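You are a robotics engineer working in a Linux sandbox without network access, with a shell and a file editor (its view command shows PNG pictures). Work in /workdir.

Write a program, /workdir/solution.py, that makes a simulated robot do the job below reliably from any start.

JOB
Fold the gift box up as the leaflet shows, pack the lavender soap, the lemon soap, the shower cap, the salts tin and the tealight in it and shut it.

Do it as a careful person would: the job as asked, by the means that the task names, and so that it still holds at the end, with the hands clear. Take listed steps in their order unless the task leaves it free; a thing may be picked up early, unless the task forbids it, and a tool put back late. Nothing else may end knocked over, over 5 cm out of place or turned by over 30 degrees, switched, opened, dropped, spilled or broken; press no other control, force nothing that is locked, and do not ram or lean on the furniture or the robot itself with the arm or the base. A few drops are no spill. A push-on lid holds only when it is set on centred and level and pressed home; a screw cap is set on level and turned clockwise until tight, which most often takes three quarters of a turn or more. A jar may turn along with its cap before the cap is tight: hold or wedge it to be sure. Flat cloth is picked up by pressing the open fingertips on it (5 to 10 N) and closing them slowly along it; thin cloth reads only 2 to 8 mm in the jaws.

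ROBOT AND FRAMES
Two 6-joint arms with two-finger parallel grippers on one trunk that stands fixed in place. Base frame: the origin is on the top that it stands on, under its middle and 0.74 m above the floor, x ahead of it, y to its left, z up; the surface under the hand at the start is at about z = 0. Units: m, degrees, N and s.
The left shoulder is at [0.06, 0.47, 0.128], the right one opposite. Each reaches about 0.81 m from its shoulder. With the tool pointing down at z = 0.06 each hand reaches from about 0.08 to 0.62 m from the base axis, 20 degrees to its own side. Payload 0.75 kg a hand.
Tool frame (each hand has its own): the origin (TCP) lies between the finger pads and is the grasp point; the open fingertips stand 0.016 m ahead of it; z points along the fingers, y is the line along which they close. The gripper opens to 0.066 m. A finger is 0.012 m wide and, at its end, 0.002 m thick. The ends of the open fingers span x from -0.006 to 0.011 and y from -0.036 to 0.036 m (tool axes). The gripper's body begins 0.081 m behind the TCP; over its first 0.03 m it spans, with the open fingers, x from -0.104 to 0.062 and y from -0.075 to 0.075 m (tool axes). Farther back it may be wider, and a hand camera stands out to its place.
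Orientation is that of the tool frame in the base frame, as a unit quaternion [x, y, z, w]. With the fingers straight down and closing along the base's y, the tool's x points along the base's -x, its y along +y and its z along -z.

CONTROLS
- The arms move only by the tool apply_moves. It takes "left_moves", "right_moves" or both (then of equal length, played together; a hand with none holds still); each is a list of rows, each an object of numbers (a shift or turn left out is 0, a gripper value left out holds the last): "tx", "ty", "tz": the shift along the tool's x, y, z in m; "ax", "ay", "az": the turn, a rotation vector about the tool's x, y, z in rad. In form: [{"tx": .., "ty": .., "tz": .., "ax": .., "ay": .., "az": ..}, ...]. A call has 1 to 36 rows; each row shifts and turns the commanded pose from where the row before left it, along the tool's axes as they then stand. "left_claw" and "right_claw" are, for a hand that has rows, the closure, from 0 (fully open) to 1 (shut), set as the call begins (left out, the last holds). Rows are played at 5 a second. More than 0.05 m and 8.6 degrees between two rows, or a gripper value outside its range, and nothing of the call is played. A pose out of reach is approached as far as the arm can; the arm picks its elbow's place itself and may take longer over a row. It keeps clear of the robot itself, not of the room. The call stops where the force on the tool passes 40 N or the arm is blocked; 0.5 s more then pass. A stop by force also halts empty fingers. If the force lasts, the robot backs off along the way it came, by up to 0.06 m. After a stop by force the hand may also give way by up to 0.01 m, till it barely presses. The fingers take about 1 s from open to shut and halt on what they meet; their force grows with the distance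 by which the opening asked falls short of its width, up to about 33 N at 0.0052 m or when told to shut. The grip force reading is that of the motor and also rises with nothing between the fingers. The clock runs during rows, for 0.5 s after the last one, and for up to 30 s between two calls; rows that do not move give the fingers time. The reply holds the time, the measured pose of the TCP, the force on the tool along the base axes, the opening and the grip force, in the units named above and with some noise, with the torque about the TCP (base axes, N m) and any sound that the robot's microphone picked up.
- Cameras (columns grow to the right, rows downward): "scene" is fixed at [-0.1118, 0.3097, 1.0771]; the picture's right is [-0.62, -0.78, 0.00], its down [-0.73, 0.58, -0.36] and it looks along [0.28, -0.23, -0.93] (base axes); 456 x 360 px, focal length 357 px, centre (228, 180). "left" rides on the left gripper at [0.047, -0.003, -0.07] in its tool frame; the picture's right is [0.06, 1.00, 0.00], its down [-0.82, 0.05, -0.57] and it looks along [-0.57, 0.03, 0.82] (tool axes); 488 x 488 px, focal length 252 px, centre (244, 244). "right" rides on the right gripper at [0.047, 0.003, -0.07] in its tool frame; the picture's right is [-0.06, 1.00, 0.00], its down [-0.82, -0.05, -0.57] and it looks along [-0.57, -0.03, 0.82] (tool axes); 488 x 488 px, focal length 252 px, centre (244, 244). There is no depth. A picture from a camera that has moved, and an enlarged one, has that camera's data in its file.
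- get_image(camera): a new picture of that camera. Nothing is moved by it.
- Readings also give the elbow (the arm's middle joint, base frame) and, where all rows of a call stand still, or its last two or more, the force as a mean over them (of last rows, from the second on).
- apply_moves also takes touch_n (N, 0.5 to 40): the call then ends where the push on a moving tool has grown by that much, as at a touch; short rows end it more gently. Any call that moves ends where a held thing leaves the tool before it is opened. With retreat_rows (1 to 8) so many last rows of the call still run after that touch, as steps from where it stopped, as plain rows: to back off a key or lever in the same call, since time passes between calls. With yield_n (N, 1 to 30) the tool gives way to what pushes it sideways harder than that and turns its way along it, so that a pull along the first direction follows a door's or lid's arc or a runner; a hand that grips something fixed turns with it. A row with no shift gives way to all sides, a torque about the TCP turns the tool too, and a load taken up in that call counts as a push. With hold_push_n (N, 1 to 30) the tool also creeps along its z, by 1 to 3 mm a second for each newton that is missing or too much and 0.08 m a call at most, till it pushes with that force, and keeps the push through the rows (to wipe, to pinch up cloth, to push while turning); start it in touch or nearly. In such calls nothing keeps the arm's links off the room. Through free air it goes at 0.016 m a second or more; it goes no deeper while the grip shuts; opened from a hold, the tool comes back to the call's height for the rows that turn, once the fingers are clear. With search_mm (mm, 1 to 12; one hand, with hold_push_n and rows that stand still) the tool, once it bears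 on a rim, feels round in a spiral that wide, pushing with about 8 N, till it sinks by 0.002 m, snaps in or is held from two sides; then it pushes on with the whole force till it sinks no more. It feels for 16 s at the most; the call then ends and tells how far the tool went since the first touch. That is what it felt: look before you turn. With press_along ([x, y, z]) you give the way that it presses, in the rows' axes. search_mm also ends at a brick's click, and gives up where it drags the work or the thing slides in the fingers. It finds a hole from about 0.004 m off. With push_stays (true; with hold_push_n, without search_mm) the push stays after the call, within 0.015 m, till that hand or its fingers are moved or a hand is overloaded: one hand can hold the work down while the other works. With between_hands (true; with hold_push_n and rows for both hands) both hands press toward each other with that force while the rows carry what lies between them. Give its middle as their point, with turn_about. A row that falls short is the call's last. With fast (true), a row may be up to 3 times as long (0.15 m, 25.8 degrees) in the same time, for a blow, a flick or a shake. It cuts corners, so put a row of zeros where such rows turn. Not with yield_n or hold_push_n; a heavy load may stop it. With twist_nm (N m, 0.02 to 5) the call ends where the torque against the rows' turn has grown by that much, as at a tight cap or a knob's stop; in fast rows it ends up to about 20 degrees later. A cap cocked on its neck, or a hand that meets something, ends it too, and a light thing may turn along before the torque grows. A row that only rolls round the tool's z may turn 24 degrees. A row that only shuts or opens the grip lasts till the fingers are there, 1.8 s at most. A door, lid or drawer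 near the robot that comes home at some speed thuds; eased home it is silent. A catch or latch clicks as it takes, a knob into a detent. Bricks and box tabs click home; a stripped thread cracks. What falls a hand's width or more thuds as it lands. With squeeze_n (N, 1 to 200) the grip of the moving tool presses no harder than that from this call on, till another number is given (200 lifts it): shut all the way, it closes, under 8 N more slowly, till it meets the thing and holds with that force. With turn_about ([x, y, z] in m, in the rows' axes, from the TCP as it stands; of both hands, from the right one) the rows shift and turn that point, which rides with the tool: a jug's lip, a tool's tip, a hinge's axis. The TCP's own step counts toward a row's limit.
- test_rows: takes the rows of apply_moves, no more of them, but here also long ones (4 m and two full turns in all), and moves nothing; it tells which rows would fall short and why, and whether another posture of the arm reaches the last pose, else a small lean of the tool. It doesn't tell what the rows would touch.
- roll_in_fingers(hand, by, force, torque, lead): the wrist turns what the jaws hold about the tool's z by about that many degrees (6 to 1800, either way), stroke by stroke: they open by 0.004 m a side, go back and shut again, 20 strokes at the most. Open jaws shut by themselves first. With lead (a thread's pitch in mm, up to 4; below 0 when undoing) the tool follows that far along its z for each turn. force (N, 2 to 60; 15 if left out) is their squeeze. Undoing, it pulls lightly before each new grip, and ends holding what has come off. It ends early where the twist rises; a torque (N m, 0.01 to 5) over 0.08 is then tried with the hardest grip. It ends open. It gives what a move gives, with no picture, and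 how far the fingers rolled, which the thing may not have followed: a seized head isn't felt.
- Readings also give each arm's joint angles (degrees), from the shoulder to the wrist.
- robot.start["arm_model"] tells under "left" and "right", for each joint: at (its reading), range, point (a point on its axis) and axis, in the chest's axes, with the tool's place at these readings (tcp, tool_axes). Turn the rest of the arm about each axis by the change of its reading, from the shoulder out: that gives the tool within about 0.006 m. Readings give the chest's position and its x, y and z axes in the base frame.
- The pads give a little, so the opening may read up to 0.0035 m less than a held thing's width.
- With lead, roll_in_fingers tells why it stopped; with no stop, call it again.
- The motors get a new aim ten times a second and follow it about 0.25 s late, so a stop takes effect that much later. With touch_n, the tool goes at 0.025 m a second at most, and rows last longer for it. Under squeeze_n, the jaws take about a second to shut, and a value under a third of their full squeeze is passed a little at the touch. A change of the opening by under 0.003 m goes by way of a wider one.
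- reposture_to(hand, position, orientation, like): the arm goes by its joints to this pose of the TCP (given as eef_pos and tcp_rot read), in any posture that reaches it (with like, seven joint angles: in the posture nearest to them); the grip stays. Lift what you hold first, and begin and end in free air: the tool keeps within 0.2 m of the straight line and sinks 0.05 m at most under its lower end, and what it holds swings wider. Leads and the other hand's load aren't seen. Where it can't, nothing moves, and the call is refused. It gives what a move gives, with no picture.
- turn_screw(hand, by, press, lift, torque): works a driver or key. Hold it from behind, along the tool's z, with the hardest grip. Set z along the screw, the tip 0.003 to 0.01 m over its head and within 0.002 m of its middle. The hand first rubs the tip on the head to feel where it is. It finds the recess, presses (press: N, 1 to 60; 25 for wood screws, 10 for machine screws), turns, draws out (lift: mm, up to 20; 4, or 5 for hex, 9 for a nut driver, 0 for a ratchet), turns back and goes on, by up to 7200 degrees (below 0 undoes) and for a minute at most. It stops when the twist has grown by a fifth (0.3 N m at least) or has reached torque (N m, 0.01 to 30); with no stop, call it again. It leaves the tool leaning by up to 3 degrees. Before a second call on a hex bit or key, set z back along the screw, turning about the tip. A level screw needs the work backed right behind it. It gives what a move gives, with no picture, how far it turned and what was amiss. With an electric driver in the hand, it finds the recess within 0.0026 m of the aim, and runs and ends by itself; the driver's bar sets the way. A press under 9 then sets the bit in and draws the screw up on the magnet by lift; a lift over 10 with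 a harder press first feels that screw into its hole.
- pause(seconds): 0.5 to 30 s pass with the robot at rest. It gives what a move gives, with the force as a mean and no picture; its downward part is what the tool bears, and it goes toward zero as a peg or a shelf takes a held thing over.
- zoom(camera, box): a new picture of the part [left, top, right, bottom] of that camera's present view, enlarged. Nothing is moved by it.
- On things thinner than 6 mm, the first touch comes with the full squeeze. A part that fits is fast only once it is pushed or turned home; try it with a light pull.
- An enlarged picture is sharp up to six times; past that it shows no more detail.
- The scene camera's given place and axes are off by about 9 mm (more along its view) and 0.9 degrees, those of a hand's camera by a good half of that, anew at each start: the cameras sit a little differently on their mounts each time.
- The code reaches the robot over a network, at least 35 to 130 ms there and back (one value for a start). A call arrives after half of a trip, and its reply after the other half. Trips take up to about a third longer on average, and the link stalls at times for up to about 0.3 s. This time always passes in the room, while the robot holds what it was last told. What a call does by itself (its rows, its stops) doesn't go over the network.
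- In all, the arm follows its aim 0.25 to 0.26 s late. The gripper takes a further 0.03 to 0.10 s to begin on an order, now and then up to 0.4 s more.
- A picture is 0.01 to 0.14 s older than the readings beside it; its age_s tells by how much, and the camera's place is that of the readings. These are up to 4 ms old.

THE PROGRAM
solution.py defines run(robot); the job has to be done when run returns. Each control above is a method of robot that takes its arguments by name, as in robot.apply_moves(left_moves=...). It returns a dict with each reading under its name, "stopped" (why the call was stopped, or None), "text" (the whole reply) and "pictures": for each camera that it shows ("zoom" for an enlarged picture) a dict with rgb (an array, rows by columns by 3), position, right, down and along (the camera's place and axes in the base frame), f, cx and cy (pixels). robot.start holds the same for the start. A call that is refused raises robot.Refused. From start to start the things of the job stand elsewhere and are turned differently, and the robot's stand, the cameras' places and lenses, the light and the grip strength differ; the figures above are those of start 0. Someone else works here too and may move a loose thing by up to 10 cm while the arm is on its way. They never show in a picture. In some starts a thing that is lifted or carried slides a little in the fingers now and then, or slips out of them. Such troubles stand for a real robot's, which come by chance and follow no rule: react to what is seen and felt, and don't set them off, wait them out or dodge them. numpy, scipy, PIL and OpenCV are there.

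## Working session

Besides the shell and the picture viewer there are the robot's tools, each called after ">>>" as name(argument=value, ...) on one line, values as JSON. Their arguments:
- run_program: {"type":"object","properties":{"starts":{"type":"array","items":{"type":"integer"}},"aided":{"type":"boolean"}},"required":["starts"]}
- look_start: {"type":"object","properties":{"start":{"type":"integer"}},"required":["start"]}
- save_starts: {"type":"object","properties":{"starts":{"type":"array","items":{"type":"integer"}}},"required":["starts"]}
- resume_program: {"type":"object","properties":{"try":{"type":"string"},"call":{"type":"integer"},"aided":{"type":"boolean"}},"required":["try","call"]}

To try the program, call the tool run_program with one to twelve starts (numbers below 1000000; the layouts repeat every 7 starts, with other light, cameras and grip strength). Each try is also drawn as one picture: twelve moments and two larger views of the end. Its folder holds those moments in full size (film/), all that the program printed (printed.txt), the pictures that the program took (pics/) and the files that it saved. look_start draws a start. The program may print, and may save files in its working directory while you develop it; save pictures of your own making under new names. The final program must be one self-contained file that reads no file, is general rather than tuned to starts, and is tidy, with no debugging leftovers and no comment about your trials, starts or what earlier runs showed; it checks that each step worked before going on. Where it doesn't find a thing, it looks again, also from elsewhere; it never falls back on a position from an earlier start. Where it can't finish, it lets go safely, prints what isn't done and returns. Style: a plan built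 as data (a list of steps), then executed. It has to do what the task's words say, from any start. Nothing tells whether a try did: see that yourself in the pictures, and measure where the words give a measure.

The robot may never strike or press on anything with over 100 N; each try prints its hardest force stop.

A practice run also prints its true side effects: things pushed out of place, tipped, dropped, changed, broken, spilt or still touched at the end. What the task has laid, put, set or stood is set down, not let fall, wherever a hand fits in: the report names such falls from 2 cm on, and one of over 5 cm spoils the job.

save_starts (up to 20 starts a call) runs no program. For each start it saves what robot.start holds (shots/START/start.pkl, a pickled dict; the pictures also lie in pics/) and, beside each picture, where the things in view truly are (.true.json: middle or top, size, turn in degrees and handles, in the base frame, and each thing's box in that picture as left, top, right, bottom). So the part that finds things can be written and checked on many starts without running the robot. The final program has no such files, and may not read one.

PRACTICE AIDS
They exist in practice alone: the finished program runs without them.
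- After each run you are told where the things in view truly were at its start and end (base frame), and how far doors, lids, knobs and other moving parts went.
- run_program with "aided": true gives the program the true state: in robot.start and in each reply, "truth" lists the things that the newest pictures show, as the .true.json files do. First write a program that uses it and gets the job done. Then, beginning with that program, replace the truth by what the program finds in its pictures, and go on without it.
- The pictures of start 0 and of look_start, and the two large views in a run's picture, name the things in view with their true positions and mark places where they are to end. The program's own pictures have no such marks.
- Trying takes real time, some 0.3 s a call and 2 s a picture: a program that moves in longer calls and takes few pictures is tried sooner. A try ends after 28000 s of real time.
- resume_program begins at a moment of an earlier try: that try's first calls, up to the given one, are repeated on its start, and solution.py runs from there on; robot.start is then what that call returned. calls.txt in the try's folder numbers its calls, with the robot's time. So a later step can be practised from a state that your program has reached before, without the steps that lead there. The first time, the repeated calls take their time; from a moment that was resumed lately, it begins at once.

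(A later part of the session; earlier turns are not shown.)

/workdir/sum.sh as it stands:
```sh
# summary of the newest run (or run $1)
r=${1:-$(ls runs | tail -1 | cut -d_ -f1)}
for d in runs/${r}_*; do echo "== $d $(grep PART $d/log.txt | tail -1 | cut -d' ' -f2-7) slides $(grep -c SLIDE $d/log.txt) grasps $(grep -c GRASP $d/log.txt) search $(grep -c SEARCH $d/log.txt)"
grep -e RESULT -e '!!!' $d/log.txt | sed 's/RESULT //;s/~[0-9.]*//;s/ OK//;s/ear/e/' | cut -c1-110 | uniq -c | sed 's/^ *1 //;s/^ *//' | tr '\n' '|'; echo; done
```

>>> run_program(starts=[19,20,26,25,27,28,29,30,31,32], aided=true)

```text
start 19: the program ran to its end; ended at 1466 s after 509 calls; force stops 16, the hardest at 47 N; side effects: none; picture: runs/087_start19/film.png
truly, at the start (base frame, m): gift box middle [0.124, 0.208, 0.002], turned 151.0 degrees; gift box inside top [0.123, 0.206, 0.003], turned 151.0 degrees; lemon soap middle [0.263, -0.229, 0.01], turned -5.0 degrees; shower cap middle [0.236, -0.352, 0.009], turned 2.0 degrees; salts tin middle [0.196, -0.109, 0.01], turned -120.0 degrees; tealight middle [0.018, -0.215, 0.009], turned -128.0 degrees; socket cup middle [0.32, -0.11, 0.018], turned -98.0 degrees; gift box left back ear middle [0.179, 0.043, 0.002], turned to 0.0 degrees (shut 90.0, open 0.0); gift box left side middle [0.236, 0.146, 0.002], turned to 0.0 degrees (shut 90.0, open 0.0); gift box left lid wing middle [0.113, -0.055, 0.002], turned to 0.0 degrees (shut 90.0, open 0.0); leaflet middle [0.462, 0.185, 0.133], turned -82.0 degrees; gift box back wall middle [0.067, 0.104, 0.002], turned to -0.0 degrees (shut 90.0, open 0.0); gift box left front ear middle [0.293, 0.249, 0.002], turned to -0.0 degrees (shut 90.0, open 0.0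); gift box lid middle [0.012, 0.005, 0.002], turned to 0.0 degrees (shut 90.0, open 0.0); gift box front wall middle [0.181, 0.311, 0.002], turned to -0.0 degrees (shut 90.0, open 0.0); gift box lid flap middle [-0.04, -0.09, 0.002], turned to 0.0 degrees (shut 90.0, open 0.0)
truly, at the end (base frame, m): gift box middle [0.076, 0.224, 0.002], turned 172.0 degrees; lavender soap middle [0.328, -0.308, 0.01], turned 1.0 degrees; gift box inside top [0.076, 0.222, 0.003], turned 172.0 degrees; lemon soap middle [0.263, -0.232, 0.01], turned -5.0 degrees; shower cap middle [0.408, -0.39, 0.009], turned 1.0 degrees; salts tin middle [0.412, -0.288, 0.01], turned -166.0 degrees; tealight middle [0.469, -0.329, 0.009], turned 157.0 degrees; gift box left front ear middle [0.16, 0.302, 0.028], turned to 87.3 degrees (shut 90.0, open 0.0); gift box inner wall middle [0.101, 0.4, 0.002], turned to -0.0 degrees (shut 90.0, open 0.0); gift box wall top middle [0.096, 0.37, 0.002], turned to -0.0 degrees (shut 90.0, open 0.0); gift box front wall middle [0.092, 0.341, 0.002], turned to 0.1 degrees (shut 90.0, open 0.0); gift box left side middle [0.177, 0.21, 0.028], turned to 89.6 degrees (shut 90.0, open 0.0); leaflet middle [0.462, 0.185, 0.133], turned -82.0 degrees; gift box right front ear middle [0.016, 0.323, 0.028], turned to 86.5 degrees (shut 90.0, open 0.0); socket cup middle [0.32, -0.11, 0.018], turned -98.0 degrees
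truly, parts that move: gift box left back ear turns from 90 (shut) to 0 (open) degrees: 0 at the start, -67.5 to 163.8 on the way, 88 at the end; gift box left side turns from 90 (shut) to 0 (open) degrees: 0 at the start, 0 to 157.5 on the way, 89.6 at the end; gift box left lid wing turns from 90 (shut) to 0 (open) degrees: 0 at the start, 0 to 0.2 on the way, 0.1 at the end; gift box back wall turns from 90 (shut) to 0 (open) degrees: -0 at the start, -0 to 0.3 on the way, -0 at the end; gift box left front ear turns from 90 (shut) to 0 (open) degrees: -0 at the start, -67.5 to 153.6 on the way, 87.3 at the end; gift box lid turns from 90 (shut) to 0 (open) degrees: 0 at the start, -0.3 to 0 on the way, 0 at the end; gift box front wall turns from 90 (shut) to 0 (open) degrees: -0 at the start, -0 to 0.3 on the way, 0.1 at the end; gift box lid flap turns from 90 (shut) to 0 (open) degrees: 0 at the start, 0 to 0.1 on the way, 0.1 at the end
 pose is now the measured one
stand the front wall up and roll it over: stopped in row 18 (right hand): the force on the tool passed its limit at 40 N (the readings are from after the stop); the commanded pose is now the measured one
stand the front wall up and roll it over: stopped in row 18 (right hand): the force on the tool passed its limit at 40 N (the readings are from after the stop); the commanded pose is now the measured one
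stand the front wall up and roll it over: stopped in row 18 (right hand): the force on the tool passed its limit at 40 N (the readings are from after the stop); the commanded pose is now the measured one
stand the front wall up and roll it over: stopped in row 18 (right hand): the force on the tool passed its limit at 40 N (the readings are from after the stop); the commanded pose is now the measured one
stand the front wall up and roll it over: stopped in row 18 (right hand): the force on the tool passed its limit at 40 N (the readings are from after the stop); the commanded pose is now the measured one
stand the front wall up and roll it over: stopped in row 18 (right hand): the force on the tool passed its limit at 40 N (the readings are from after the stop); the commanded pose is now the measured one
stand the front wall up and roll it over: stopped in row 18 (right hand): the force on the tool passed its limit at 47 N (the readings are from after the stop); the commanded pose is now the measured one
stand the front wall up and roll it over: stopped in row 18 (right hand): the force on the tool passed its limit at 44 N (the readings are from after the stop); the commanded pose is now the measured one
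stand the front wall up and roll it over: stopped in row 18 (right hand): the force on the tool passed its limit at 40 N (the readings are from after the stop); the commanded pose is now the measured one
stand the front wall up and roll it over: stopped in row 18 (right hand): the force on the tool passed its limit at 40 N (the readings are from after the stop); the commanded pose is now the measured one
stand the front wall up and roll it over: stopped in row 18 (right hand): the force on the tool passed its limit at 40 N (the readings are from after the stop); the commanded pose is now the measured one
Stopped (it did not work in 14 more tries). Not done: stand the front wall up and roll it over; fold the lid's wings and flap up; pack the five items; see that wings and flap still stand; raise the back wall and shut the lid.

start 20: the program ran to its end; ended at 1338 s after 566 calls; force stops 0; side effects: none; picture: runs/087_start20/film.png
truly, at the start (base frame, m): gift box middle [0.168, -0.202, 0.002], turned 2.0 degrees; lavender soap middle [0.17, 0.356, 0.01], turned 118.0 degrees; lemon soap middle [0.089, 0.291, 0.01], turned 177.0 degrees; shower cap middle [0.256, 0.416, 0.009], turned 179.0 degrees; salts tin middle [0.187, 0.232, 0.01], turned 62.0 degrees; tealight middle [0.293, 0.212, 0.009], turned 121.0 degrees; gift box right lid wing middle [0.278, 0.037, 0.002], turned to 0.0 degrees (shut 90.0, open 0.0); gift box right back ear middle [0.292, -0.08, 0.002], turned to 0.0 degrees (shut 90.0, open 0.0); gift box lid middle [0.161, 0.03, 0.002], turned to 0.0 degrees (shut 90.0, open 0.0); gift box back wall middle [0.165, -0.083, 0.002], turned to -0.0 degrees (shut 90.0, open 0.0); gift box lid flap middle [0.157,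 0.138, 0.002], turned to 0.0 degrees (shut 90.0, open 0.0); gift box right side middle [0.296, -0.198, 0.002], turned to 0.0 degrees (shut 90.0, open 0.0); gift box left lid wing middle [0.043, 0.029, 0.002], turned to 0.0 degrees (shut 90.0, open 0.0); gift box left back ear middle [0.037, -0.088, 0.002], turned to 0.0 degrees (shut 90.0, open 0.0); socket cup middle [-0.02, 0.16, 0.018], turned 82.0 degrees; gift box left side middle [0.04, -0.206, 0.002], turned to 0.0 degrees (shut 90.0, open 0.0)
truly, at the end (base frame, m): gift box wall top middle [0.185, -0.144, 0.055], turned to 80.9 degrees (shut 90.0, open 0.0); gift box inner wall middle [0.186, -0.14, 0.03], turned to 98.3 degrees (shut 90.0, open 0.0)
truly, parts that move: gift box right lid wing turns from 90 (shut) to 0 (open) degrees: 0 at the start, 0 to 155.7 on the way, 89.5 at the end; gift box right back ear turns from 90 (shut) to 0 (open) degrees: 0 at the start, -65.2 to 164.2 on the way, 89.5 at the end; gift box lid turns from 90 (shut) to 0 (open) degrees: 0 at the start, -3.3 to 94.5 on the way, 94.1 at the end; gift box back wall turns from 90 (shut) to 0 (open) degrees: -0 at the start, -0.3 to 90.5 on the way, 87.7 at the end; gift box lid flap turns from 90 (shut) to 0 (open) degrees: 0 at the start, 0 to 119 on the way, 85.7 at the end; gift box right side turns from 90 (shut) to 0 (open) degrees: 0 at the start, 0 to 156.8 on the way, 89.9 at the end; gift box left lid wing turns from 90 (shut) to 0 (open) degrees: 0 at the start, 0 to 165.6 on the way, 97.6 at the end; gift box left back ear turns from 90 (shut) to 0 (open) degrees: 0 at the start, -58.3 to 163.6 on the way, 89.5 at the end
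raise the back wall and shut the lid: no free way for the left hand
raise the back wall and shut the lid: no free way for the left hand
The box is folded, packed and shut.

start 26: the program ran to its end; ended at 2340 s after 916 calls; force stops 2, the hardest at 47 N; side effects: none; picture: runs/087_start26/film.png
truly, at the start (base frame, m): gift box middle [0.124, 0.208, 0.002], turned 151.0 degrees; lavender soap middle [0.123, -0.231, 0.01], turned -55.0 degrees; gift box inside top [0.123, 0.206, 0.003], turned 151.0 degrees; lemon soap middle [0.263, -0.229, 0.01], turned -5.0 degrees; shower cap middle [0.236, -0.352, 0.009], turned 2.0 degrees; salts tin middle [0.196, -0.109, 0.01], turned -120.0 degrees; tealight middle [0.018, -0.215, 0.009], turned -128.0 degrees; socket cup middle [0.32, -0.11, 0.018], turned -98.0 degrees; gift box left back ear middle [0.179, 0.043, 0.002], turned to 0.0 degrees (shut 90.0, open 0.0); gift box left side middle [0.236, 0.146, 0.002], turned to 0.0 degrees (shut 90.0, open 0.0); leaflet middle [0.462, 0.185, 0.133], turned -82.0 degrees; gift box left lid wing middle [0.113, -0.055, 0.002], turned to 0.0 degrees (shut 90.0, open 0.0); gift box left front ear middle [0.293, 0.249, 0.002], turned to -0.0 degrees (shut 90.0, open 0.0); gift box back wall middle [0.067, 0.104, 0.002], turned to -0.0 degrees (shut 90.0, open 0.0); gift box lid middle [0.012, 0.005, 0.002], turned to 0.0 degrees (shut 90.0, open 0.0); gift box front wall middle [0.181, 0.311, 0.002], turned to -0.0 degrees (shut 90.0, open 0.0)
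truly, at the end (base frame, m): gift box middle [0.164, 0.055, 0.002], turned -175.0 degrees; lavender soap middle [0.214, 0.022, 0.013], turned 94.0 degrees; gift box inside top [0.164, 0.053, 0.003], turned -175.0 degrees; lemon soap middle [0.118, 0.019, 0.013], turned 93.0 degrees; shower cap middle [0.196, 0.094, 0.012], turned 3.0 degrees; salts tin middle [0.112, 0.098, 0.013], turned -15.0 degrees; tealight middle [0.167, 0.016, 0.012], turned -111.0 degrees; gift box lid flap middle [0.19, -0.269, 0.037], turned to 63.9 degrees (shut 90.0, open 0.0); leaflet middle [0.462, 0.185, 0.133], turned -82.0 degrees; gift box left lid wing middle [0.279, -0.169, 0.035], turned to 89.7 degrees (shut 90.0, open 0.0); gift box lid middle [0.182, -0.174, 0.014], turned to -9.8 degrees (shut 90.0, open 0.0); gift box wall top middle [0.156, 0.143, 0.055], turned to 81.6 degrees (shut 90.0, open 0.0); gift box right lid wing middle [0.088, -0.185, 0.035], turned to 95.2 degrees (shut 90.0, open 0.0); gift box inner wall middle [0.157, 0.14, 0.029], turned to 97.5 degrees (shut 90.0, open 0.0); socket cup middle [0.32, -0.11, 0.018], turned -98.0 degrees
truly, parts that move: gift box left back ear turns from 90 (shut) to 0 (open) degrees: 0 at the start, -45.7 to 162.4 on the way, 95.6 at the end; gift box left side turns from 90 (shut) to 0 (open) degrees: 0 at the start, 0 to 151.1 on the way, 88.8 at the end; gift box left lid wing turns from 90 (shut) to 0 (open) degrees: 0 at the start, 0 to 166 on the way, 89.7 at the end; gift box left front ear turns from 90 (shut) to 0 (open) degrees: -0 at the start, -45.8 to 152.5 on the way, 89.6 at the end; gift box back wall turns from 90 (shut) to 0 (open) degrees: -0 at the start, -1 to 90.5 on the way, 11.4 at the end; gift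 box lid turns from 90 (shut) to 0 (open) degrees: 0 at the start, -20.2 to 62.1 on the way, -9.8 at the end; gift box front wall turns from 90 (shut) to 0 (open) degrees: -0 at the start, -0 to 90.5 on the way, 89.5 at the end; gift box inner wall turns from 90 (shut) to 0 (open) degrees: -0 at the start, -0 to 100.4 on the way, 97.5 at the end
raise the back wall and shut the lid: stopped in row 5 (right hand): the force on the tool passed its limit at 47 N (the readings are from after the stop); the commanded pose is now the measured one
raise the back wall and shut the lid: stopped in row 8 (right hand): the force on the tool passed its limit at 40 N (the readings are from after the stop); the commanded pose is now the measured one
raise the back wall and shut the lid: the back wall has not come up
raise the back wall and shut the lid: the back wall has not come up
raise the back wall and shut the lid: the box has moved
raise the back wall and shut the lid: a pose was out of reach
raise the back wall and shut the lid: a pose was out of reach
raise the back wall and shut the lid: a pose was out of reach
raise the back wall and shut the lid: a pose was out of reach
raise the back wall and shut the lid: a pose was out of reach
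raise the back wall and shut the lid: a pose was out of reach
raise the back wall and shut the lid: a pose was out of reach
Stopped (it did not work in 14 more tries). Not done: raise the back wall and shut the lid.

start 25: the program ran to its end; ended at 1227 s after 524 calls; force stops 0; side effects: none; picture: runs/087_start25/film.png
truly, at the start (base frame, m): gift box middle [0.229, -0.203, 0.002], turned -8.0 degrees; lavender soap middle [0.191, 0.353, 0.01], turned 120.0 degrees; gift box inside top [0.229, -0.201, 0.003], turned -8.0 degrees; lemon soap middle [0.132, 0.243, 0.01], turned -162.0 degrees; shower cap middle [0.236, 0.468, 0.009], turned -178.0 degrees; salts tin middle [0.221, 0.24, 0.01], turned 62.0 degrees; tealight middle [0.394, 0.271, 0.009], turned 116.0 degrees; gift box lid middle [0.261, 0.026, 0.002], turned to 0.0 degrees (shut 90.0, open 0.0); gift box right lid wing middle [0.378, 0.013, 0.002], turned to 0.0 degrees (shut 90.0, open 0.0); gift box back wall middle [0.245, -0.086, 0.002], turned to -0.0 degrees (shut 90.0, open 0.0); gift box lid flap middle [0.277, 0.134, 0.002], turned to 0.0 degrees (shut 90.0, open 0.0); gift box right back ear middle [0.372, -0.104, 0.002], turned to 0.0 degrees (shut 90.0, open 0.0); gift box left lid wing middle [0.145, 0.046, 0.002], turned to 0.0 degrees (shut 90.0, open 0.0); gift box left back ear middle [0.118, -0.068, 0.002], turned to 0.0 degrees (shut 90.0, open 0.0); gift box right side middle [0.356, -0.221, 0.002], turned to 0.0 degrees (shut 90.0, open 0.0); gift box left side middle [0.102, -0.185, 0.002], turned to 0.0 degrees (shut 90.0, open 0.0)
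truly, at the end (base frame, m): gift box wall top middle [0.222, -0.135, 0.055], turned to 80.7 degrees (shut 90.0, open 0.0); gift box inner wall middle [0.222, -0.131, 0.03], turned to 98.4 degrees (shut 90.0, open 0.0)
truly, parts that move: gift box lid turns from 90 (shut) to 0 (open) degrees: 0 at the start, -1 to 93.8 on the way, 93.8 at the end; gift box right lid wing turns from 90 (shut) to 0 (open) degrees: 0 at the start, 0 to 162.8 on the way, 89.3 at the end; gift box back wall turns from 90 (shut) to 0 (open) degrees: -0 at the start, -1.3 to 90.5 on the way, 87.7 at the end; gift box lid flap turns from 90 (shut) to 0 (open) degrees: 0 at the start, 0 to 112.3 on the way, 86 at the end; gift box right back ear turns from 90 (shut) to 0 (open) degrees: 0 at the start, -44.4 to 163.7 on the way, 89.5 at the end; gift box left lid wing turns from 90 (shut) to 0 (open) degrees: 0 at the start, 0 to 161.9 on the way, 94.8 at the end; gift box left back ear turns from 90 (shut) to 0 (open) degrees: 0 at the start, -27.9 to 165 on the way, 90.4 at the end; gift box right side turns from 90 (shut) to 0 (open) degrees: 0 at the start, 0 to 150.8 on the way, 89.8 at the end
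The box is folded, packed and shut.

start 27: the program ran to its end; ended at 1396 s after 599 calls; force stops 0; side effects: none; picture: runs/087_start27/film.png
truly, at the start (base frame, m): gift box middle [0.168, -0.202, 0.002], turned 2.0 degrees; lavender soap middle [0.171, 0.356, 0.01], turned 118.0 degrees; gift box inside top [0.168, -0.2, 0.003], turned 2.0 degrees; lemon soap middle [0.089, 0.291, 0.01], turned 177.0 degrees; shower cap middle [0.256, 0.416, 0.009], turned 179.0 degrees; salts tin middle [0.187, 0.232, 0.01], turned 62.0 degrees; tealight middle [0.293, 0.212, 0.009], turned 121.0 degrees; gift box right front ear middle [0.3, -0.315, 0.002], turned to -0.0 degrees (shut 90.0, open 0.0); gift box inner wall middle [0.174, -0.379, 0.002], turned to -0.0 degrees (shut 90.0, open 0.0); gift box wall top middle [0.173, -0.35, 0.002], turned to -0.0 degrees (shut 90.0, open 0.0); gift box front wall middle [0.172, -0.32, 0.002], turned to -0.0 degrees (shut 90.0, open 0.0); gift box right side middle [0.296, -0.198, 0.002], turned to 0.0 degrees (shut 90.0, open 0.0); gift box left front ear middle [0.044, -0.323, 0.002], turned to -0.0 degrees (shut 90.0, open 0.0)
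truly, at the end (base frame, m): gift box wall top middle [0.195, -0.198, 0.055], turned to 81.8 degrees (shut 90.0, open 0.0); gift box front wall middle [0.195, -0.201, 0.028], turned to 89.5 degrees (shut 90.0, open 0.0); gift box inner wall middle [0.196, -0.194, 0.029], turned to 97.4 degrees (shut 90.0, open 0.0); gift box right side middle [0.299, -0.111, 0.028], turned to 90.0 degrees (shut 90.0, open 0.0); gift box lid middle [0.197, -0.102, 0.053], turned to 93.0 degrees (shut 90.0, open 0.0)
truly, parts that move: gift box right front ear turns from 90 (shut) to 0 (open) degrees: -0 at the start, -62.5 to 153.4 on the way, 89.6 at the end; gift box inner wall turns from 90 (shut) to 0 (open) degrees: -0 at the start, -0 to 109.3 on the way, 97.4 at the end; gift box wall top turns from 90 (shut) to 0 (open) degrees: -0 at the start, -0 to 97.7 on the way, 81.8 at the end; gift box front wall turns from 90 (shut) to 0 (open) degrees: -0 at the start, -0 to 90.5 on the way, 89.5 at the end; gift box right side turns from 90 (shut) to 0 (open) degrees: 0 at the start, 0 to 156 on the way, 90 at the end; gift box left front ear turns from 90 (shut) to 0 (open) degrees: -0 at the start, -40.9 to 152.3 on the way, 89.6 at the end; gift box lid flap turns from 90 (shut) to 0 (open) degrees: 0 at the start, 0 to 115.5 on the way, 86.8 at the end; gift box right lid wing turns from 90 (shut) to 0 (open) degrees: 0 at the start, 0 to 160 on the way, 93.8 at the end
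fold both sides up: the tealight is not in the fingers
The box is folded, packed and shut.

start 28: the program ran to its end; ended at 1487 s after 617 calls; force stops 0; side effects: none; picture: runs/087_start28/film.png
truly, at the start (base frame, m): gift box middle [0.054, 0.174, 0.002], turned 177.0 degrees; lavender soap middle [-0.007, -0.293, 0.01], turned -89.0 degrees; gift box inside top [0.054, 0.172, 0.003], turned 177.0 degrees; lemon soap middle [0.235, -0.161, 0.01], turned 27.0 degrees; shower cap middle [0.214, -0.365, 0.009], turned -2.0 degrees; salts tin middle [0.139, -0.264, 0.01], turned -96.0 degrees; tealight middle [0.06, -0.262, 0.009], turned -76.0 degrees; leaflet middle [0.428, 0.255, 0.133], turned -89.0 degrees; socket cup middle [0.32, -0.11, 0.018], turned -98.0 degrees; gift box left front ear middle [0.187, 0.285, 0.002], turned to -0.0 degrees (shut 90.0, open 0.0); gift box inner wall middle [0.062, 0.351, 0.002], turned to -0.0 degrees (shut 90.0, open 0.0); gift box left lid wing middle [0.161, -0.066, 0.002], turned to 0.0 degrees (shut 90.0, open 0.0); gift box lid flap middle [0.038, -0.166, 0.002], turned to 0.0 degrees (shut 90.0, open 0.0); gift box wall top middle [0.061, 0.322, 0.002], turned to -0.0 degrees (shut 90.0, open 0.0); gift box left side middle [0.182, 0.168, 0.002], turned to 0.0 degrees (shut 90.0, open 0.0)
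truly, at the end (base frame, m): leaflet middle [0.428, 0.255, 0.133], turned -89.0 degrees; gift box wall top middle [0.179, 0.14, 0.055], turned to 81.2 degrees (shut 90.0, open 0.0); gift box front wall middle [0.18, 0.143, 0.028], turned to 89.5 degrees (shut 90.0, open 0.0); gift box inner wall middle [0.179, 0.136, 0.03], turned to 97.9 degrees (shut 90.0, open 0.0); gift box lid flap middle [0.179, 0.132, 0.026], turned to 85.4 degrees (shut 90.0, open 0.0)
truly, parts that move: gift box left front ear turns from 90 (shut) to 0 (open) degrees: -0 at the start, -58.6 to 152.7 on the way, 89.6 at the end; gift box inner wall turns from 90 (shut) to 0 (open) degrees: -0 at the start, -0 to 109.4 on the way, 97.9 at the end; gift box left lid wing turns from 90 (shut) to 0 (open) degrees: 0 at the start, 0 to 158 on the way, 88.6 at the end; gift box lid flap turns from 90 (shut) to 0 (open) degrees: 0 at the start, 0 to 114.1 on the way, 85.4 at the end; gift box wall top turns from 90 (shut) to 0 (open) degrees: -0 at the start, -0 to 98.5 on the way, 81.2 at the end; gift box left side turns from 90 (shut) to 0 (open) degrees: 0 at the start, 0 to 154.8 on the way, 89.9 at the end; gift box front wall turns from 90 (shut) to 0 (open) degrees: -0 at the start, -0 to 90.5 on the way, 89.5 at the end; gift box left back ear turns from 90 (shut) to 0 (open) degrees: 0 at the start, -58.6 to 163.5 on the way, 89.5 at the end
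The box is folded, packed and shut.

start 29: the program ran to its end; ended at 1324 s after 569 calls; force stops 0; side effects: none; picture: runs/087_start29/film.png
truly, at the start (base frame, m): gift box middle [0.151, -0.222, 0.002], turned 4.0 degrees; lavender soap middle [0.271, 0.378, 0.01], turned 110.0 degrees; gift box inside top [0.15, -0.22, 0.003], turned 4.0 degrees; lemon soap middle [0.108, 0.326, 0.01], turned -141.0 degrees; shower cap middle [0.199, 0.511, 0.009], turned 153.0 degrees; salts tin middle [0.151, 0.215, 0.01], turned 77.0 degrees; tealight middle [0.241, 0.302, 0.009], turned 86.0 degrees; gift box right front ear middle [0.287, -0.33, 0.002], turned to -0.0 degrees (shut 90.0, open 0.0); gift box inner wall middle [0.163, -0.399, 0.002], turned to -0.0 degrees (shut 90.0, open 0.0); gift box wall top middle [0.161, -0.37, 0.002], turned to -0.0 degrees (shut 90.0, open 0.0); gift box front wall middle [0.159, -0.34, 0.002], turned to -0.0 degrees (shut 90.0, open 0.0); gift box right side middle [0.278, -0.213, 0.002], turned to 0.0 degrees (shut 90.0, open 0.0); gift box left front ear middle [0.031, -0.348, 0.002], turned to -0.0 degrees (shut 90.0, open 0.0); gift box right back ear middle [0.27, -0.096, 0.002], turned to 0.0 degrees (shut 90.0, open 0.0)
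truly, at the end (base frame, m): gift box wall top middle [0.164, -0.147, 0.055], turned to 80.6 degrees (shut 90.0, open 0.0); gift box inner wall middle [0.164, -0.143, 0.03], turned to 98.6 degrees (shut 90.0, open 0.0); gift box lid flap middle [0.164, -0.138, 0.032], turned to 87.2 degrees (shut 90.0, open 0.0)
truly, parts that move: gift box right front ear turns from 90 (shut) to 0 (open) degrees: -0 at the start, -40.3 to 152.5 on the way, 89.6 at the end; gift box inner wall turns from 90 (shut) to 0 (open) degrees: -0 at the start, -0 to 109.4 on the way, 98.6 at the end; gift box wall top turns from 90 (shut) to 0 (open) degrees: -0 at the start, -0 to 98.3 on the way, 80.6 at the end; gift box front wall turns from 90 (shut) to 0 (open) degrees: -0 at the start, -0 to 90.5 on the way, 89.5 at the end; gift box right side turns from 90 (shut) to 0 (open) degrees: 0 at the start, 0 to 149.7 on the way, 89.7 at the end; gift box left front ear turns from 90 (shut) to 0 (open) degrees: -0 at the start, -20.1 to 151.6 on the way, 89.6 at the end; gift box right back ear turns from 90 (shut) to 0 (open) degrees: 0 at the start, -40.2 to 164.3 on the way, 89.5 at the end; gift box lid flap turns from 90 (shut) to 0 (open) degrees: 0 at the start, 0 to 114.4 on the way, 87.2 at the end
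The box is folded, packed and shut.

start 30: the program ran to its end; ended at 1650 s after 719 calls; force stops 0; side effects: none; picture: runs/087_start30/film.png
truly, at the start (base frame, m): gift box middle [0.076, 0.246, 0.002], turned 147.0 degrees; lavender soap middle [0.069, -0.32, 0.01], turned -84.0 degrees; gift box inside top [0.075, 0.245, 0.003], turned 147.0 degrees; lemon soap middle [0.124, -0.169, 0.01], turned 20.0 degrees; shower cap middle [0.216, -0.44, 0.009], turned -2.0 degrees; salts tin middle [0.205, -0.09, 0.01], turned -101.0 degrees; tealight middle [0.041, -0.141, 0.009], turned -80.0 degrees; socket cup middle [0.32, -0.11, 0.018], turned -98.0 degrees; gift box left back ear middle [0.121, 0.078, 0.002], turned to 0.0 degrees (shut 90.0, open 0.0); gift box left side middle [0.184, 0.177, 0.002], turned to 0.0 degrees (shut 90.0, open 0.0); gift box left lid wing middle [0.049, -0.015, 0.002], turned to 0.0 degrees (shut 90.0, open 0.0); leaflet middle [0.457, 0.246, 0.133], turned -92.0 degrees; gift box left front ear middle [0.247, 0.276, 0.002], turned to -0.0 degrees (shut 90.0, open 0.0); gift box back wall middle [0.012, 0.147, 0.002], turned to -0.0 degrees (shut 90.0, open 0.0); gift box lid middle [-0.048, 0.051, 0.002], turned to -0.0 degrees (shut 90.0, open 0.0); gift box front wall middle [0.14, 0.346, 0.002], turned to -0.0 degrees (shut 90.0, open 0.0)
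truly, at the end (base frame, m): leaflet middle [0.457, 0.246, 0.133], turned -92.0 degrees; gift box wall top middle [0.181, 0.19, 0.055], turned to 80.7 degrees (shut 90.0, open 0.0); gift box front wall middle [0.181, 0.193, 0.028], turned to 89.5 degrees (shut 90.0, open 0.0); gift box inner wall middle [0.181, 0.186, 0.03], turned to 98.5 degrees (shut 90.0, open 0.0); gift box lid flap middle [0.181, 0.182, 0.034], turned to 87.8 degrees (shut 90.0, open 0.0); socket cup middle [0.32, -0.11, 0.018], turned -98.0 degrees; gift box left lid wing middle [0.275, 0.096, 0.035], turned to 91.3 degrees (shut 90.0, open 0.0); gift box left side middle [0.28, 0.099, 0.028], turned to 90.1 degrees (shut 90.0, open 0.0)
truly, parts that move: gift box left back ear turns from 90 (shut) to 0 (open) degrees: 0 at the start, -63.9 to 162.8 on the way, 89.5 at the end; gift box left side turns from 90 (shut) to 0 (open) degrees: 0 at the start, 0 to 156.4 on the way, 90.1 at the end; gift box left lid wing turns from 90 (shut) to 0 (open) degrees: 0 at the start, 0 to 156.7 on the way, 91.3 at the end; gift box left front ear turns from 90 (shut) to 0 (open) degrees: -0 at the start, -64 to 153.4 on the way, 89.6 at the end; gift box back wall turns from 90 (shut) to 0 (open) degrees: -0 at the start, -1 to 90.5 on the way, 87.6 at the end; gift box lid turns from 90 (shut) to 0 (open) degrees: -0 at the start, -1.2 to 91.9 on the way, 91.9 at the end; gift box front wall turns from 90 (shut) to 0 (open) degrees: -0 at the start, -0.1 to 90.5 on the way, 89.5 at the end; gift box inner wall turns from 90 (shut) to 0 (open) degrees: -0 at the start, -0 to 100.6 on the way, 98.5 at the end
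The box is folded, packed and shut.

start 31: the program ran to its end; ended at 1518 s after 627 calls; force stops 2, the hardest at 50 N; side effects: none; picture: runs/087_start31/film.png
truly, at the start (base frame, m): gift box middle [0.202, -0.157, 0.002], turned -30.0 degrees; lavender soap middle [0.126, 0.351, 0.01], turned 108.0 degrees; gift box inside top [0.203, -0.155, 0.003], turned -30.0 degrees; lemon soap middle [0.159, 0.256, 0.01], turned -164.0 degrees; shower cap middle [0.273, 0.477, 0.009], turned 134.0 degrees; salts tin middle [0.063, 0.103, 0.01], turned 71.0 degrees; tealight middle [0.319, 0.234, 0.009], turned 76.0 degrees; gift box right front ear middle [0.254, -0.323, 0.002], turned to -0.0 degrees (shut 90.0, open 0.0); gift box right side middle [0.313, -0.221, 0.002], turned to 0.0 degrees (shut 90.0, open 0.0); gift box lid flap middle [0.373, 0.137, 0.002], turned to 0.0 degrees (shut 90.0, open 0.0); gift box inner wall middle [0.113, -0.31, 0.002], turned to -0.0 degrees (shut 90.0, open 0.0); gift box wall top middle [0.128, -0.285, 0.002], turned to -0.0 degrees (shut 90.0, open 0.0); gift box front wall middle [0.143, -0.259, 0.002], turned to -0.0 degrees (shut 90.0, open 0.0); gift box left lid wing middle [0.218, 0.105, 0.002], turned to 0.0 degrees (shut 90.0, open 0.0); gift box right back ear middle [0.372, -0.12, 0.002], turned to 0.0 degrees (shut 90.0, open 0.0); gift box lid middle [0.318, 0.043, 0.002], turned to 0.0 degrees (shut 90.0, open 0.0)
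truly, at the end (base frame, m): gift box wall top middle [0.138, -0.152, 0.055], turned to 81.2 degrees (shut 90.0, open 0.0); gift box right side middle [0.268, -0.117, 0.028], turned to 89.8 degrees (shut 90.0, open 0.0); gift box inner wall middle [0.14, -0.149, 0.03], turned to 97.9 degrees (shut 90.0, open 0.0); gift box right lid wing middle [0.266, -0.111, 0.03], turned to 90.9 degrees (shut 90.0, open 0.0)
truly, parts that move: gift box right front ear turns from 90 (shut) to 0 (open) degrees: -0 at the start, -60.4 to 153.9 on the way, 89.6 at the end; gift box right side turns from 90 (shut) to 0 (open) degrees: 0 at the start, 0 to 155.3 on the way, 89.8 at the end; gift box lid flap turns from 90 (shut) to 0 (open) degrees: 0 at the start, 0 to 119.5 on the way, 85.4 at the end; gift box inner wall turns from 90 (shut) to 0 (open) degrees: -0 at the start, -0 to 100.4 on the way, 97.9 at the end; gift box wall top turns from 90 (shut) to 0 (open) degrees: -0 at the start, -0 to 97.8 on the way, 81.2 at the end; gift box front wall turns from 90 (shut) to 0 (open) degrees: -0 at the start, -0 to 90.5 on the way, 89.5 at the end; gift box left lid wing turns from 90 (shut) to 0 (open) degrees: 0 at the start, 0 to 162.1 on the way, 89.2 at the end; gift box right back ear turns from 90 (shut) to 0 (open) degrees: 0 at the start, -60.4 to 165.1 on the way, 89.5 at the end
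stand the front wall up and roll it over: stopped in row 11 (left hand): the force on the tool passed its limit at 44 N (the readings are from after the stop) (hand on the robot's body); the commanded pose is now the measured one
pack the five items: stopped in row 25 (left hand): the force on the tool passed its limit at 50 N (the readings are from after the stop) (hand on the robot's body); the commanded pose is now the measured one
The box is folded, packed and shut.

start 32: the program ran to its end; ended at 1364 s after 596 calls; force stops 0; side effects: none; picture: runs/087_start32/film.png
truly, at the start (base frame, m): gift box middle [0.229, -0.203, 0.002], turned -8.0 degrees; lavender soap middle [0.191, 0.353, 0.01], turned 120.0 degrees; gift box inside top [0.229, -0.201, 0.003], turned -8.0 degrees; lemon soap middle [0.132, 0.243, 0.01], turned -162.0 degrees; shower cap middle [0.236, 0.468, 0.009], turned -178.0 degrees; salts tin middle [0.221, 0.24, 0.01], turned 62.0 degrees; tealight middle [0.394, 0.271, 0.009], turned 116.0 degrees; gift box right front ear middle [0.339, -0.337, 0.002], turned to -0.0 degrees (shut 90.0, open 0.0); gift box inner wall middle [0.204, -0.379, 0.002], turned to -0.0 degrees (shut 90.0, open 0.0); gift box wall top middle [0.208, -0.35, 0.002], turned to -0.0 degrees (shut 90.0, open 0.0); gift box front wall middle [0.212, -0.32, 0.002], turned to -0.0 degrees (shut 90.0, open 0.0); gift box right side middle [0.355, -0.221, 0.002], turned to 0.0 degrees (shut 90.0, open 0.0); gift box lid flap middle [0.277, 0.133, 0.002], turned to 0.0 degrees (shut 90.0, open 0.0); gift box left front ear middle [0.085, -0.301, 0.002], turned to -0.0 degrees (shut 90.0, open 0.0); gift box right back ear middle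 [0.372, -0.105, 0.002], turned to 0.0 degrees (shut 90.0, open 0.0); socket cup middle [0.03, 0.16, 0.018], turned 82.0 degrees
truly, at the end (base frame, m): gift box wall top middle [0.216, -0.117, 0.055], turned to 81.3 degrees (shut 90.0, open 0.0); gift box inner wall middle [0.217, -0.113, 0.03], turned to 97.8 degrees (shut 90.0, open 0.0); gift box lid flap middle [0.217, -0.108, 0.028], turned to 85.9 degrees (shut 90.0, open 0.0)
truly, parts that move: gift box right front ear turns from 90 (shut) to 0 (open) degrees: -0 at the start, -42.8 to 152.3 on the way, 89.6 at the end; gift box inner wall turns from 90 (shut) to 0 (open) degrees: -0 at the start, -0 to 99.8 on the way, 97.8 at the end; gift box wall top turns from 90 (shut) to 0 (open) degrees: -0 at the start, -0 to 97.8 on the way, 81.3 at the end; gift box front wall turns from 90 (shut) to 0 (open) degrees: -0 at the start, -0 to 90.5 on the way, 89.5 at the end; gift box right side turns from 90 (shut) to 0 (open) degrees: 0 at the start, 0 to 150.4 on the way, 89.9 at the end; gift box lid flap turns from 90 (shut) to 0 (open) degrees: 0 at the start, 0 to 115.1 on the way, 85.9 at the end; gift box left front ear turns from 90 (shut) to 0 (open) degrees: -0 at the start, -33.6 to 152.8 on the way, 89.6 at the end; gift box right back ear turns from 90 (shut) to 0 (open) degrees: 0 at the start, -42.7 to 163.7 on the way, 89.5 at the end
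pack the five items: the shower cap is not in the fingers
The box is folded, packed and shut.
```

```bash
cd /workdir; cp -r src old/src_087; sh sum.sh 087 | cut -c1-900; grep -n "STEP stand" runs/087_start19/log.txt; awk '/STEP stand/{f=1} f' runs/087_start19/log.txt | cut -c1-150 | head -90
```

```text
== runs/087_start19 back ear+ tuck_ear 244 t640 real928 slides 7 grasps 21 search 0
side- 84.7 85.4 NOT DONE|side- 93.9 94.1|side+ 92.7 92.8|front e- 88.5 88.2|back e- 87.6 88.0|front e+ 87.2 87.6|back e+ 87.8 87.3|4 !!! stand the front wall up and roll it over: stopped in row 18 (right hand): the force on the tool passed its|!!! stand the front wall up and roll it over: stopped in row 17 (right hand): the force on the tool passed its|11 !!! stand the front wall up and roll it over: stopped in row 18 (right hand): the force on the tool passed its|!!! Stopped (it did not work in 14 more tries). Not done: stand the front wall up and roll it over; fold the l|
== runs/087_start20 lid tuck_lid 541 t1279 real1646 left slides 8 grasps 8 search 0
side+ 92.5 93.4|side- 91.8 92.1|front e+ 92.3 87.4|back e+ 87.6 88.0|front e- 87.2 87.7|back e- 88.7 88.8|front 51.9 51.0 top=46(48.1) inner=7(7.2)|front 89.8 89.6 top=81(79.9) inner=99(99.2)|flap 68.6 66.7|wing- 100.1 98.7|wing+ 91.9 92.1|back 21.3 0.0 lid=0(-0.0)|lid 29.0 27.9 back=40(40.8)|2 !!! raise the back wall and shut the lid: no free way for the left hand|lid 90.9 94.1 back=89(87.7) back=89(87.7)|!!! The box is folded, packed and shut.|
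== runs/087_start25 lid tuck_lid 499 t1168 real1551 left slides 5 grasps 7 search 0
side+ 89.2 89.7|side- 88.4 87.4|front e+ 92.8 87.7|back e+ 88.4 87.2|front e- 87.5 87.5|back e- 88.0 88.1|front 49.1 50.5 top=46(41.6) inner=5(9.2)|front 88.9 89.6 top=81(79.8) inner=99(99.3)|flap 65.7 63.9|wing+ 97.5 96.9|wing- 97.6 96.4|back 19.4 20.4 lid=0(-1.0)|lid 30.2 31.0 back=47(46.3)|lid 90.9 93.8 back=88(87.7) back=88(87.7)|!!! The box is folded, packed and shut.|
== runs/087_start26 back crease_back 904 t2304 real2685 right slides 22 grasps 11 search 1
side- 86.2 87.0 NOT DONE|side- 89.7 90.2|side+ 93.2 93.6|front e- 87.7 87.6|back e- 88.7 88.7|front e+ 91.7 87.7|back e+ 87.8 87.8|front 48.5 49.7 top=48(45.3) inner=6(8.1)|front 91.3 89.6 top=81(80.1) inner=99(99.0)|wing+ 94.5 95.7|wing- 100.6 98.7|flap 64.6 63.6|back 21.6 20.6 lid=-2(-0.9)|lid 24.9 29.5 back=50(46.0)|!!! raise the back wall and shut the lid: stopped in row 5 (right hand): the force on the tool passed its limi|lid 27.4 30.8 back=16(11.3) back=16(11.3) NOT DONE|!!! raise the back wall and shut the lid: stopped in row 8 (right hand): the force on the tool passed its limi|lid 31.1 37.5 back=30(11.3) NOT DONE|!!! raise the back wall and shut the lid: the back wall has not come up|lid 29.0 30.5 back=12(10.9) NOT DONE|!!! raise the back wall and shut the lid: the back wall has not come up|lid 27.2 28.3 back=8(7.4) NOT DONE|!!! raise the back wall and shut the lid: the box has
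== runs/087_start27 lid tuck_lid 574 t1336 real1755 left slides 12 grasps 9 search 1
side+ 92.0 92.9|!!! fold both sides up: the tealight is not in the fingers|side- 90.8 89.2|front e+ 88.1 88.2|back e+ 87.4 88.1|front e- 87.4 87.5|back e- 87.3 87.3|front 49.6 50.6 top=46(48.5) inner=4(1.5)|front 91.9 89.5 top=81(80.9) inner=99(98.3)|flap 67.6 65.8|wing- 93.6 93.0|wing+ 95.1 95.0|back 20.6 0.0 lid=-3(-0.7)|lid 30.7 30.2 back=46(46.2)|lid 91.1 93.0 back=89(87.7) back=89(87.7)|!!! The box is folded, packed and shut.|
== runs/087_start28 lid tuck_lid 592 t1425 real1880 right slides 13 grasps 11 search 0
side- 85.2 85.6 NOT DONE|side- 91.6 92.2|side+ 94.0 93.8|front e- 87.0 87.3|back e- 87.0 86.4|front e+ 92.2 87.7|back e+ 87.6 87.4|front 50.1 50.6 top=48(47.6) inner=5(4.7)|front 90.0 89.6 top=81(80.4) inner=99(98.8)|wing+ 94.4 94.3|wing- 94.9 93.7|flap 65.5 64.1|back 20.1 0.0 lid=-0(-0.9)|lid 30.8 29.4 back=45(46.0)|lid 91.4 94.4 back=89(87.7) back=89(87.7)|!!! The box is folded, packed and shut.|
== runs/087_start29 lid tuck_lid 544 t1265 real1622 left slides 8 grasps 8 search 0
side+ 88.5 89.1|side- 88.8 89.1|front e+ 87.7 87.4|back e+ 88.5 88.0|front e- 86.6 86.8|back e- 88.1 87.9|front 49.2 50.5 top=46(45.9) inner=6(4.6)|front 94.8 89.6 top=81(80.2) inner=99(98.9)|flap 67.3 65.3|wing- 96.8 95.0|wing+ 96.0 96.1|back 16.0 17.0 lid=0(-1.2)|lid 36.1 35.6 back=48(47.6)|lid 92.7 92.6 back=87(87.6) back=87(87.6)|!!! The box is folded, packed and shut.|
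== runs/087_start30 lid tuck_lid 693 t1590 real1988 right slides 17 grasps 13 search 1
side- 86.5 86.9 NOT DONE|side- 92.8 93.2|side+ 88.4 89.1|front e- 88.6 88.1|back e- 87.8 88.4|front e+ 87.5 87.4|back e+ 89.4 88.5|front 47.1 47.5 top=49(51.2) inner=6(3.8)|front 89.3 89.6 top=81(79.9) inner=99(99.3)|wing- 94.6 92.8|flap 64.0 62.3|wing+ 95.3 95.5|back 21.0 21.0 lid=-1(-0.9)|lid 30.7 29.6 back=45(46.1)|lid 91.1 91.9 back=88(87.6) back=88(87.6)|!!! The box is folded, packed and shut.|
== runs/087_start31 lid tuck_lid 600 t1453 real1836 left slides 13 grasps 9 search 1
side+ 92.0 92.5|side- 90.5 91.0|front e- 87.2 87.6|back e- 86.9 86.8|front e+ 88.0 88.0|back e+ 87.8 87.6|!!! stand the front wall up and roll it over: stopped in row 11 (left hand): the force on the tool passed its |front 47.5 46.7 top=48(51.0) inner=5(4.1)|front 91.1 89.6 top=81(80.1) inner=99(99.0)|flap 70.7 68.3|wing- 96.4 96.6|wing+ 92.3 92.9|!!! pack the five items: stopped in row 25 (left hand): the force on the tool passed its limit at 50 N (the re|back 15.8 19.7 lid=5(-0.8)|lid 34.1 34.6 back=48(47.3)|lid 91.5 94.4 back=88(87.7) back=88(87.7)|!!! The box is folded, packed and shut.|
== runs/087_start32 lid tuck_lid 573 t1308 real1671 left slides 6 grasps 9 search 1
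side+ 88.9 89.4|side- 88.9 88.2|front e+ 87.4 87.2|back e+ 88.1 88.4|front e- 87.4 87.9|back e- 88.3 87.5|front 49.6 50.4 top=47(41.8) inner=5(10.6)|front 91.4 89.5 top=81(80.7) inner=99(98.4)|flap 67.2 65.7|wing- 96.1 94.4|wing+ 93.1 93.2|!!! pack the five items: the shower cap is not in the fingers|back 21.2 0.0 lid=3(-0.0)|lid 31.2 30.9 back=46(46.4)|lid 91.1 93.9 back=88(87.7) back=88(87.7)|!!! The box is folded, packed and shut.|
273:STEP stand the front wall up and roll it over 255
STEP stand the front wall up and roll it over 255
 * 256 scene x1 0.98 box 77 222 172 e(2 -2 -0.0) 1s
  257 r t684 at -67 116 40 err -0.5 0.5 -0.2 F 0 -3 -1 w0.0 s3    
GRASP shower cap right to 410 -390
  258 r t688 at -233 548 64 err 1.5 -0.5 -0.8 F -1 -1 -1 w66.1     
 * sees True 0.96 sho(-1 -1 0 -1)
  260 r t691 at -236 547 34 err 1.2 -0.1 -1.2 F 0 0 1 w66.1     
  261 r t693 at -235 548 6 err 1.4 0.1 1.2 F 2 0 1 w66.1 s1    
  262 r t695 at -236 548 5 err 1.2 0.3 -0.1 F 2 2 4 w39.3 s1    
  263 r t698 at -414 559 71 err 1.2 -1 0.8 F 3 0 0 w39.3     
 * 265 right x2 0.98 box 77 221 172 e(1 -3 -0.1) 1s
 * sees True 0.93 sho(-1 -1 2 -1)
  266 r t701 at -414 559 29 err -0.6 0.1 -0.9 F -2 -1 1 w39.3     
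  267 r t703 at -411 560 7 err 1.9 1 2.1 F 4 3 10 w39.3 s1    
  268 r t705 at -414 559 6 err -1.5 -0.1 1.1 F 0 0 0 w50.2 s1    
  269 r t707 at -413 559 71 err -0.5 0.2 0.9 F -3 -1 -2 w50.2 s1    
 * sees True 0.92 sho(0 0 0 -1)
GRASP tealight right to 470 -330
  271 r t716 at -179 470 64 err 0.3 -0.1 -0.8 F -1 -3 0 w65.9     
 * sees True 1.00 tea(0 -1 0 0)
  273 r t718 at -179 472 34 err -0.3 0.6 -1.3 F -1 1 -2 w65.9     
  274 r t720 at -179 473 5 err -0.3 1.7 0.3 F 0 0 1 w65.9 s1    
  275 r t723 at -179 468 6 err -0.4 -2.6 1.5 F 1 0 -2 w37.1 s1    
  276 r t726 at -467 492 71 err -0.7 0.8 1 F 3 1 -1 w37.1     
 * 278 right x2 0.98 box 77 221 172 e(1 -3 -0.1) 1s
 * sees False 0.10 tea(1 -1 5 0)
  279 r t729 at -466 492 30 err -0.1 1.1 -0.5 F 2 1 0 w37.1     
  280 r t731 at -466 492 10 err 0 1 4.7 F 3 2 10 w37.1 s0    
  281 r t732 at -467 490 6 err -1.2 -0.6 1 F 1 0 0 w48.0 s0    
  282 r t735 at -467 491 71 err -1.2 0.4 0.8 F 0 0 -2 w48.0 s0    
 * sees True 1.00 tea(1 -1 0 0)
GRASP lemon soap right to 550 -290
  284 r t742 at -245 422 64 err 0.5 0.8 -0.9 F -1 -2 -1 w65.9     
 * sees True 1.00 lem(0 -2 0 -1)
  286 r t744 at -248 421 34 err -0.1 -0.5 -0.9 F -1 -1 1 w65.9     
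  287 r t746 at -248 421 6 err -0.7 -0.4 1 F 0 1 0 w65.9 s1    
  288 r t748 at -248 421 5 err -0.2 -0.3 0.1 F -1 0 3 w41.0 s1    
  289 r t753 at -522 432 222 err 18.3 -8 152 F 6 3 -3 w41.0  stopped in row 18 (right hand): the force on the tool passed its limit at 42 N (the readi
  290 r t755 at -520 432 227 err 1.2 -0.1 5.3 F 0 0 -1 w41.0     
  291 r t759 at -248 421 71 err -0.2 -0.8 1.3 F 1 1 -1 w41.0     
  292 r t761 at -248 420 30 err -0.1 -1.1 0.2 F -1 0 0 w41.0     
  293 r t763 at -248 420 5 err -0.9 -1.9 0.4 F 0 1 3 w41.0 s-0    
  294 r t765 at -248 419 6 err 0 -2.8 0.6 F 0 -2 -3 w52.2 s-0    
  295 r t767 at -248 417 72 err -0.5 -3.9 1.5 F 0 0 -1 w52.2 s-0    
!!! stand the front wall up and roll it over: stopped in row 18 (right hand): the force on the tool passed its limit at 42 N (the readings are from af
  296 l t769 at 59 89 150 err 0.8 0.7 -2.1 F 1 -1 -1 w25.9     
  297 r t772 at -248 419 141 err -0.7 -2.9 1.1 F 0 -2 -1 w52.2 s-0    
 * 298 scene x1 0.97 box 77 222 172 e(1 -2 -0.1) 1s
GRASP lemon soap right to 550 -290
  299 r t781 at -249 419 66 err -1 -2.5 0.9 F -1 -2 2 w65.9     
 * sees True 1.00 lem(0 -2 0 -1)
  301 r t784 at -247 419 36 err 0.8 -0.9 1.2 F 0 1 0 w65.9     
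  302 r t786 at -248 419 4 err 0 -0.9 -0.9 F -1 -1 1 w65.9 s-1    
  303 r t788 at -247 420 4 err 0.5 0.8 -0.7 F -1 -1 1 w41.1 s-1    
  304 r t793 at -522 428 218 err 18.1 -12.7 148.3 F 0 0 6 w41.1  stopped in row 18 (right hand): the force on the tool passed its limit at 40 N (the r
  305 r t794 at -522 428 219 err 0 0 0.5 F -1 -1 -2 w41.1     
  306 r t799 at -252 423 71 err -3.4 3.6 0.5 F 0 -1 1 w41.1     
  307 r t801 at -250 422 29 err -2.4 2 -0.6 F 0 0 0 w41.1     
  308 r t803 at -251 421 4 err -2.5 1.5 -0.6 F 2 1 3 w41.1 s1    
  309 r t804 at -252 420 6 err -3.5 -0.1 1 F 0 0 -1 w52.1 s1    
  310 r t807 at -249 420 72 err -1.1 0.2 1.8 F 0 0 -2 w52.1 s1    
!!! stand the front wall up and roll it over: stopped in row 18 (right hand): the force on the tool passed its limit at 40 N (the readings are from af
  311 r t809 at -248 420 141 err -0.4 0.1 1.1 F 0 -2 0 w52.1 s1    
 * 312 scene x1 0.98 box 77 222 172 e(1 -2 -0.1) 1s
GRASP lemon soap right to 550 -290
  313 r t828 at -249 420 65 err -0.4 0.2 0.5 F -2 -1 0 w66.0     
 * sees True 1.00 lem(0 -2 0 -1)
  315 r t831 at -254 421 35 err -1.6 0.5 0.2 F 1 2 -1 w66.0     
  316 r t833 at -255 421 3 err -2.9 0.6 -1.5 F 0 0 0 w66.0 s-0    
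  317 r t835 at -253 421 5 err -0.9 0.5 0.2 F 0 0 0 w41.2 s-0    
  318 r t840 at -522 425 222 err 17.6 -14.7 151.6 F 3 1 2 w41.2  stopped in row 18 (right hand): the force on the tool passed its limit at 40 N (the r
  319 r t841 at -521 423 223 err 1 -1.9 1.4 F -4 -3 2 w41.2     
  320 r t846 at -254 422 67 err -1.7 1.3 -2.8 F 0 0 0 w41.2     
  321 r t848 at -255 420 28 err -2.6 0 -1.8 F -1 -1 0 w41.2     
  322 r t850 at -254 421 5 err -2.3 0.7 0.2 F 1 1 0 w41.2 s2    
  323 r t852 at -253 421 5 err -1.2 0.3 0.4 F 1 0 0 w52.3 s2    
  324 r t854 at -253 420 71 err -0.7 -0.2 1.4 F 0 1 -2 w52.3 s2    
!!! stand the front wall up and roll it over: stopped in row 18 (right hand): the force on the tool passed its limit at 40 N (the readings are from af
  325 r t856 at -251 421 141 err 1.1 0.7 1.4 F 0 0 -2 w52.3 s2    
 * 326 scene x1 0.98 box 77 222 172 e(1 -2 -0.1) 1s
GRASP lemon soap right to 550 -290
  327 r t874 at -253 420 63 err -1 -0.5 -1.5 F 1 2 0 w66.0     
 * sees True 1.00 lem(0 -2 0 -0)
  329 r t876 at -253 420 35 err -0.9 -0.4 0.2 F 1 2 0 w66.0     
  330 r t878 at -255 420 4 err -2.3 -0.4 -0.7 F -1 -1 1 w66.0 s-0    
  331 r t880 at -254 421 5 err -1.1 0.4 -0.3 F 0 0 0 w41.4 s-0    
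  332 r t885 at -521 428 226 err 18.5 -11.4 156.3 F 7 4 -5 w41.4  stopped in row 18 (right hand): the force on the tool passed its limit at 40 N (the 
  333 r t886 at -517 427 234 err 4.5 -0.9 8 F 6 3 -4 w41.4     
  334 r t891 at -250 419 71 err 2.3 -1.8 1.3 F 0 1 0 w41.4     
  335 r t893 at -251 419 31 err 1.4 -1.7 0.5 F 0 0 -1 w41.4     
```

```bash
cd /workdir; grep "^ *289\|^ *304" runs/087_start19/log.txt | cut -c100-500; grep -n "^289\|^ *289" runs/087_start19/calls.txt | cut -c1-600; S=456 C=3 python3 tmp/pics.py 087_start19 298-298 277-278; ls runs/087_start19/film | head -20; cat tmp/pics.py
```

```text
rce on the tool passed its limit at 42 N (the readings are from after the stop); the commanded pose is now the measured one   
e force on the tool passed its limit at 40 N (the readings are from after the stop); the commanded pose is now the measured one   
289:289 752.9 s apply_moves
00_0s.png
01_79s.png
02_172s.png
03_286s.png
04_479s.png
05_581s.png
06_699s.png
07_856s.png
08_1031s.png
09_1165s.png
10_1302s.png
11_1466s.png
# montage of the program's pictures: run call call ... (or a-b)
import pickle,sys,os,cv2,numpy as np
D='/workdir/runs/'+sys.argv[1]; ims=[]; S=int(os.environ.get('S',300)); C=int(os.environ.get('C',4))
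for a in sys.argv[2:]:
    lo,hi=(a.split('-')*2)[:2]
    for n in range(int(lo),int(hi)+1):
        if os.path.exists(f'{D}/pic{n}.pkl'):
            cam,pic,_=pickle.load(open(f'{D}/pic{n}.pkl','rb')); im=np.ascontiguousarray(pic['rgb'][...,::-1]); o=np.zeros((488,488,3),'u1'); o[:im.shape[0],:im.shape[1]]=im[:488,:488]
            o=cv2.resize(o,(S,S),interpolation=cv2.INTER_AREA); cv2.putText(o,f'{n} {cam}',(4,14),0,.5,(255,0,255),1); ims.append(o)
while len(ims)%C and len(ims)>C: ims.append(0*ims[0])
cv2.imwrite('/workdir/tmp/a.png',np.vstack([np.hstack(ims[k:k+C]) for k in range(0,len(ims),C)]))
```

View /workdir/runs/087_start19/film.png

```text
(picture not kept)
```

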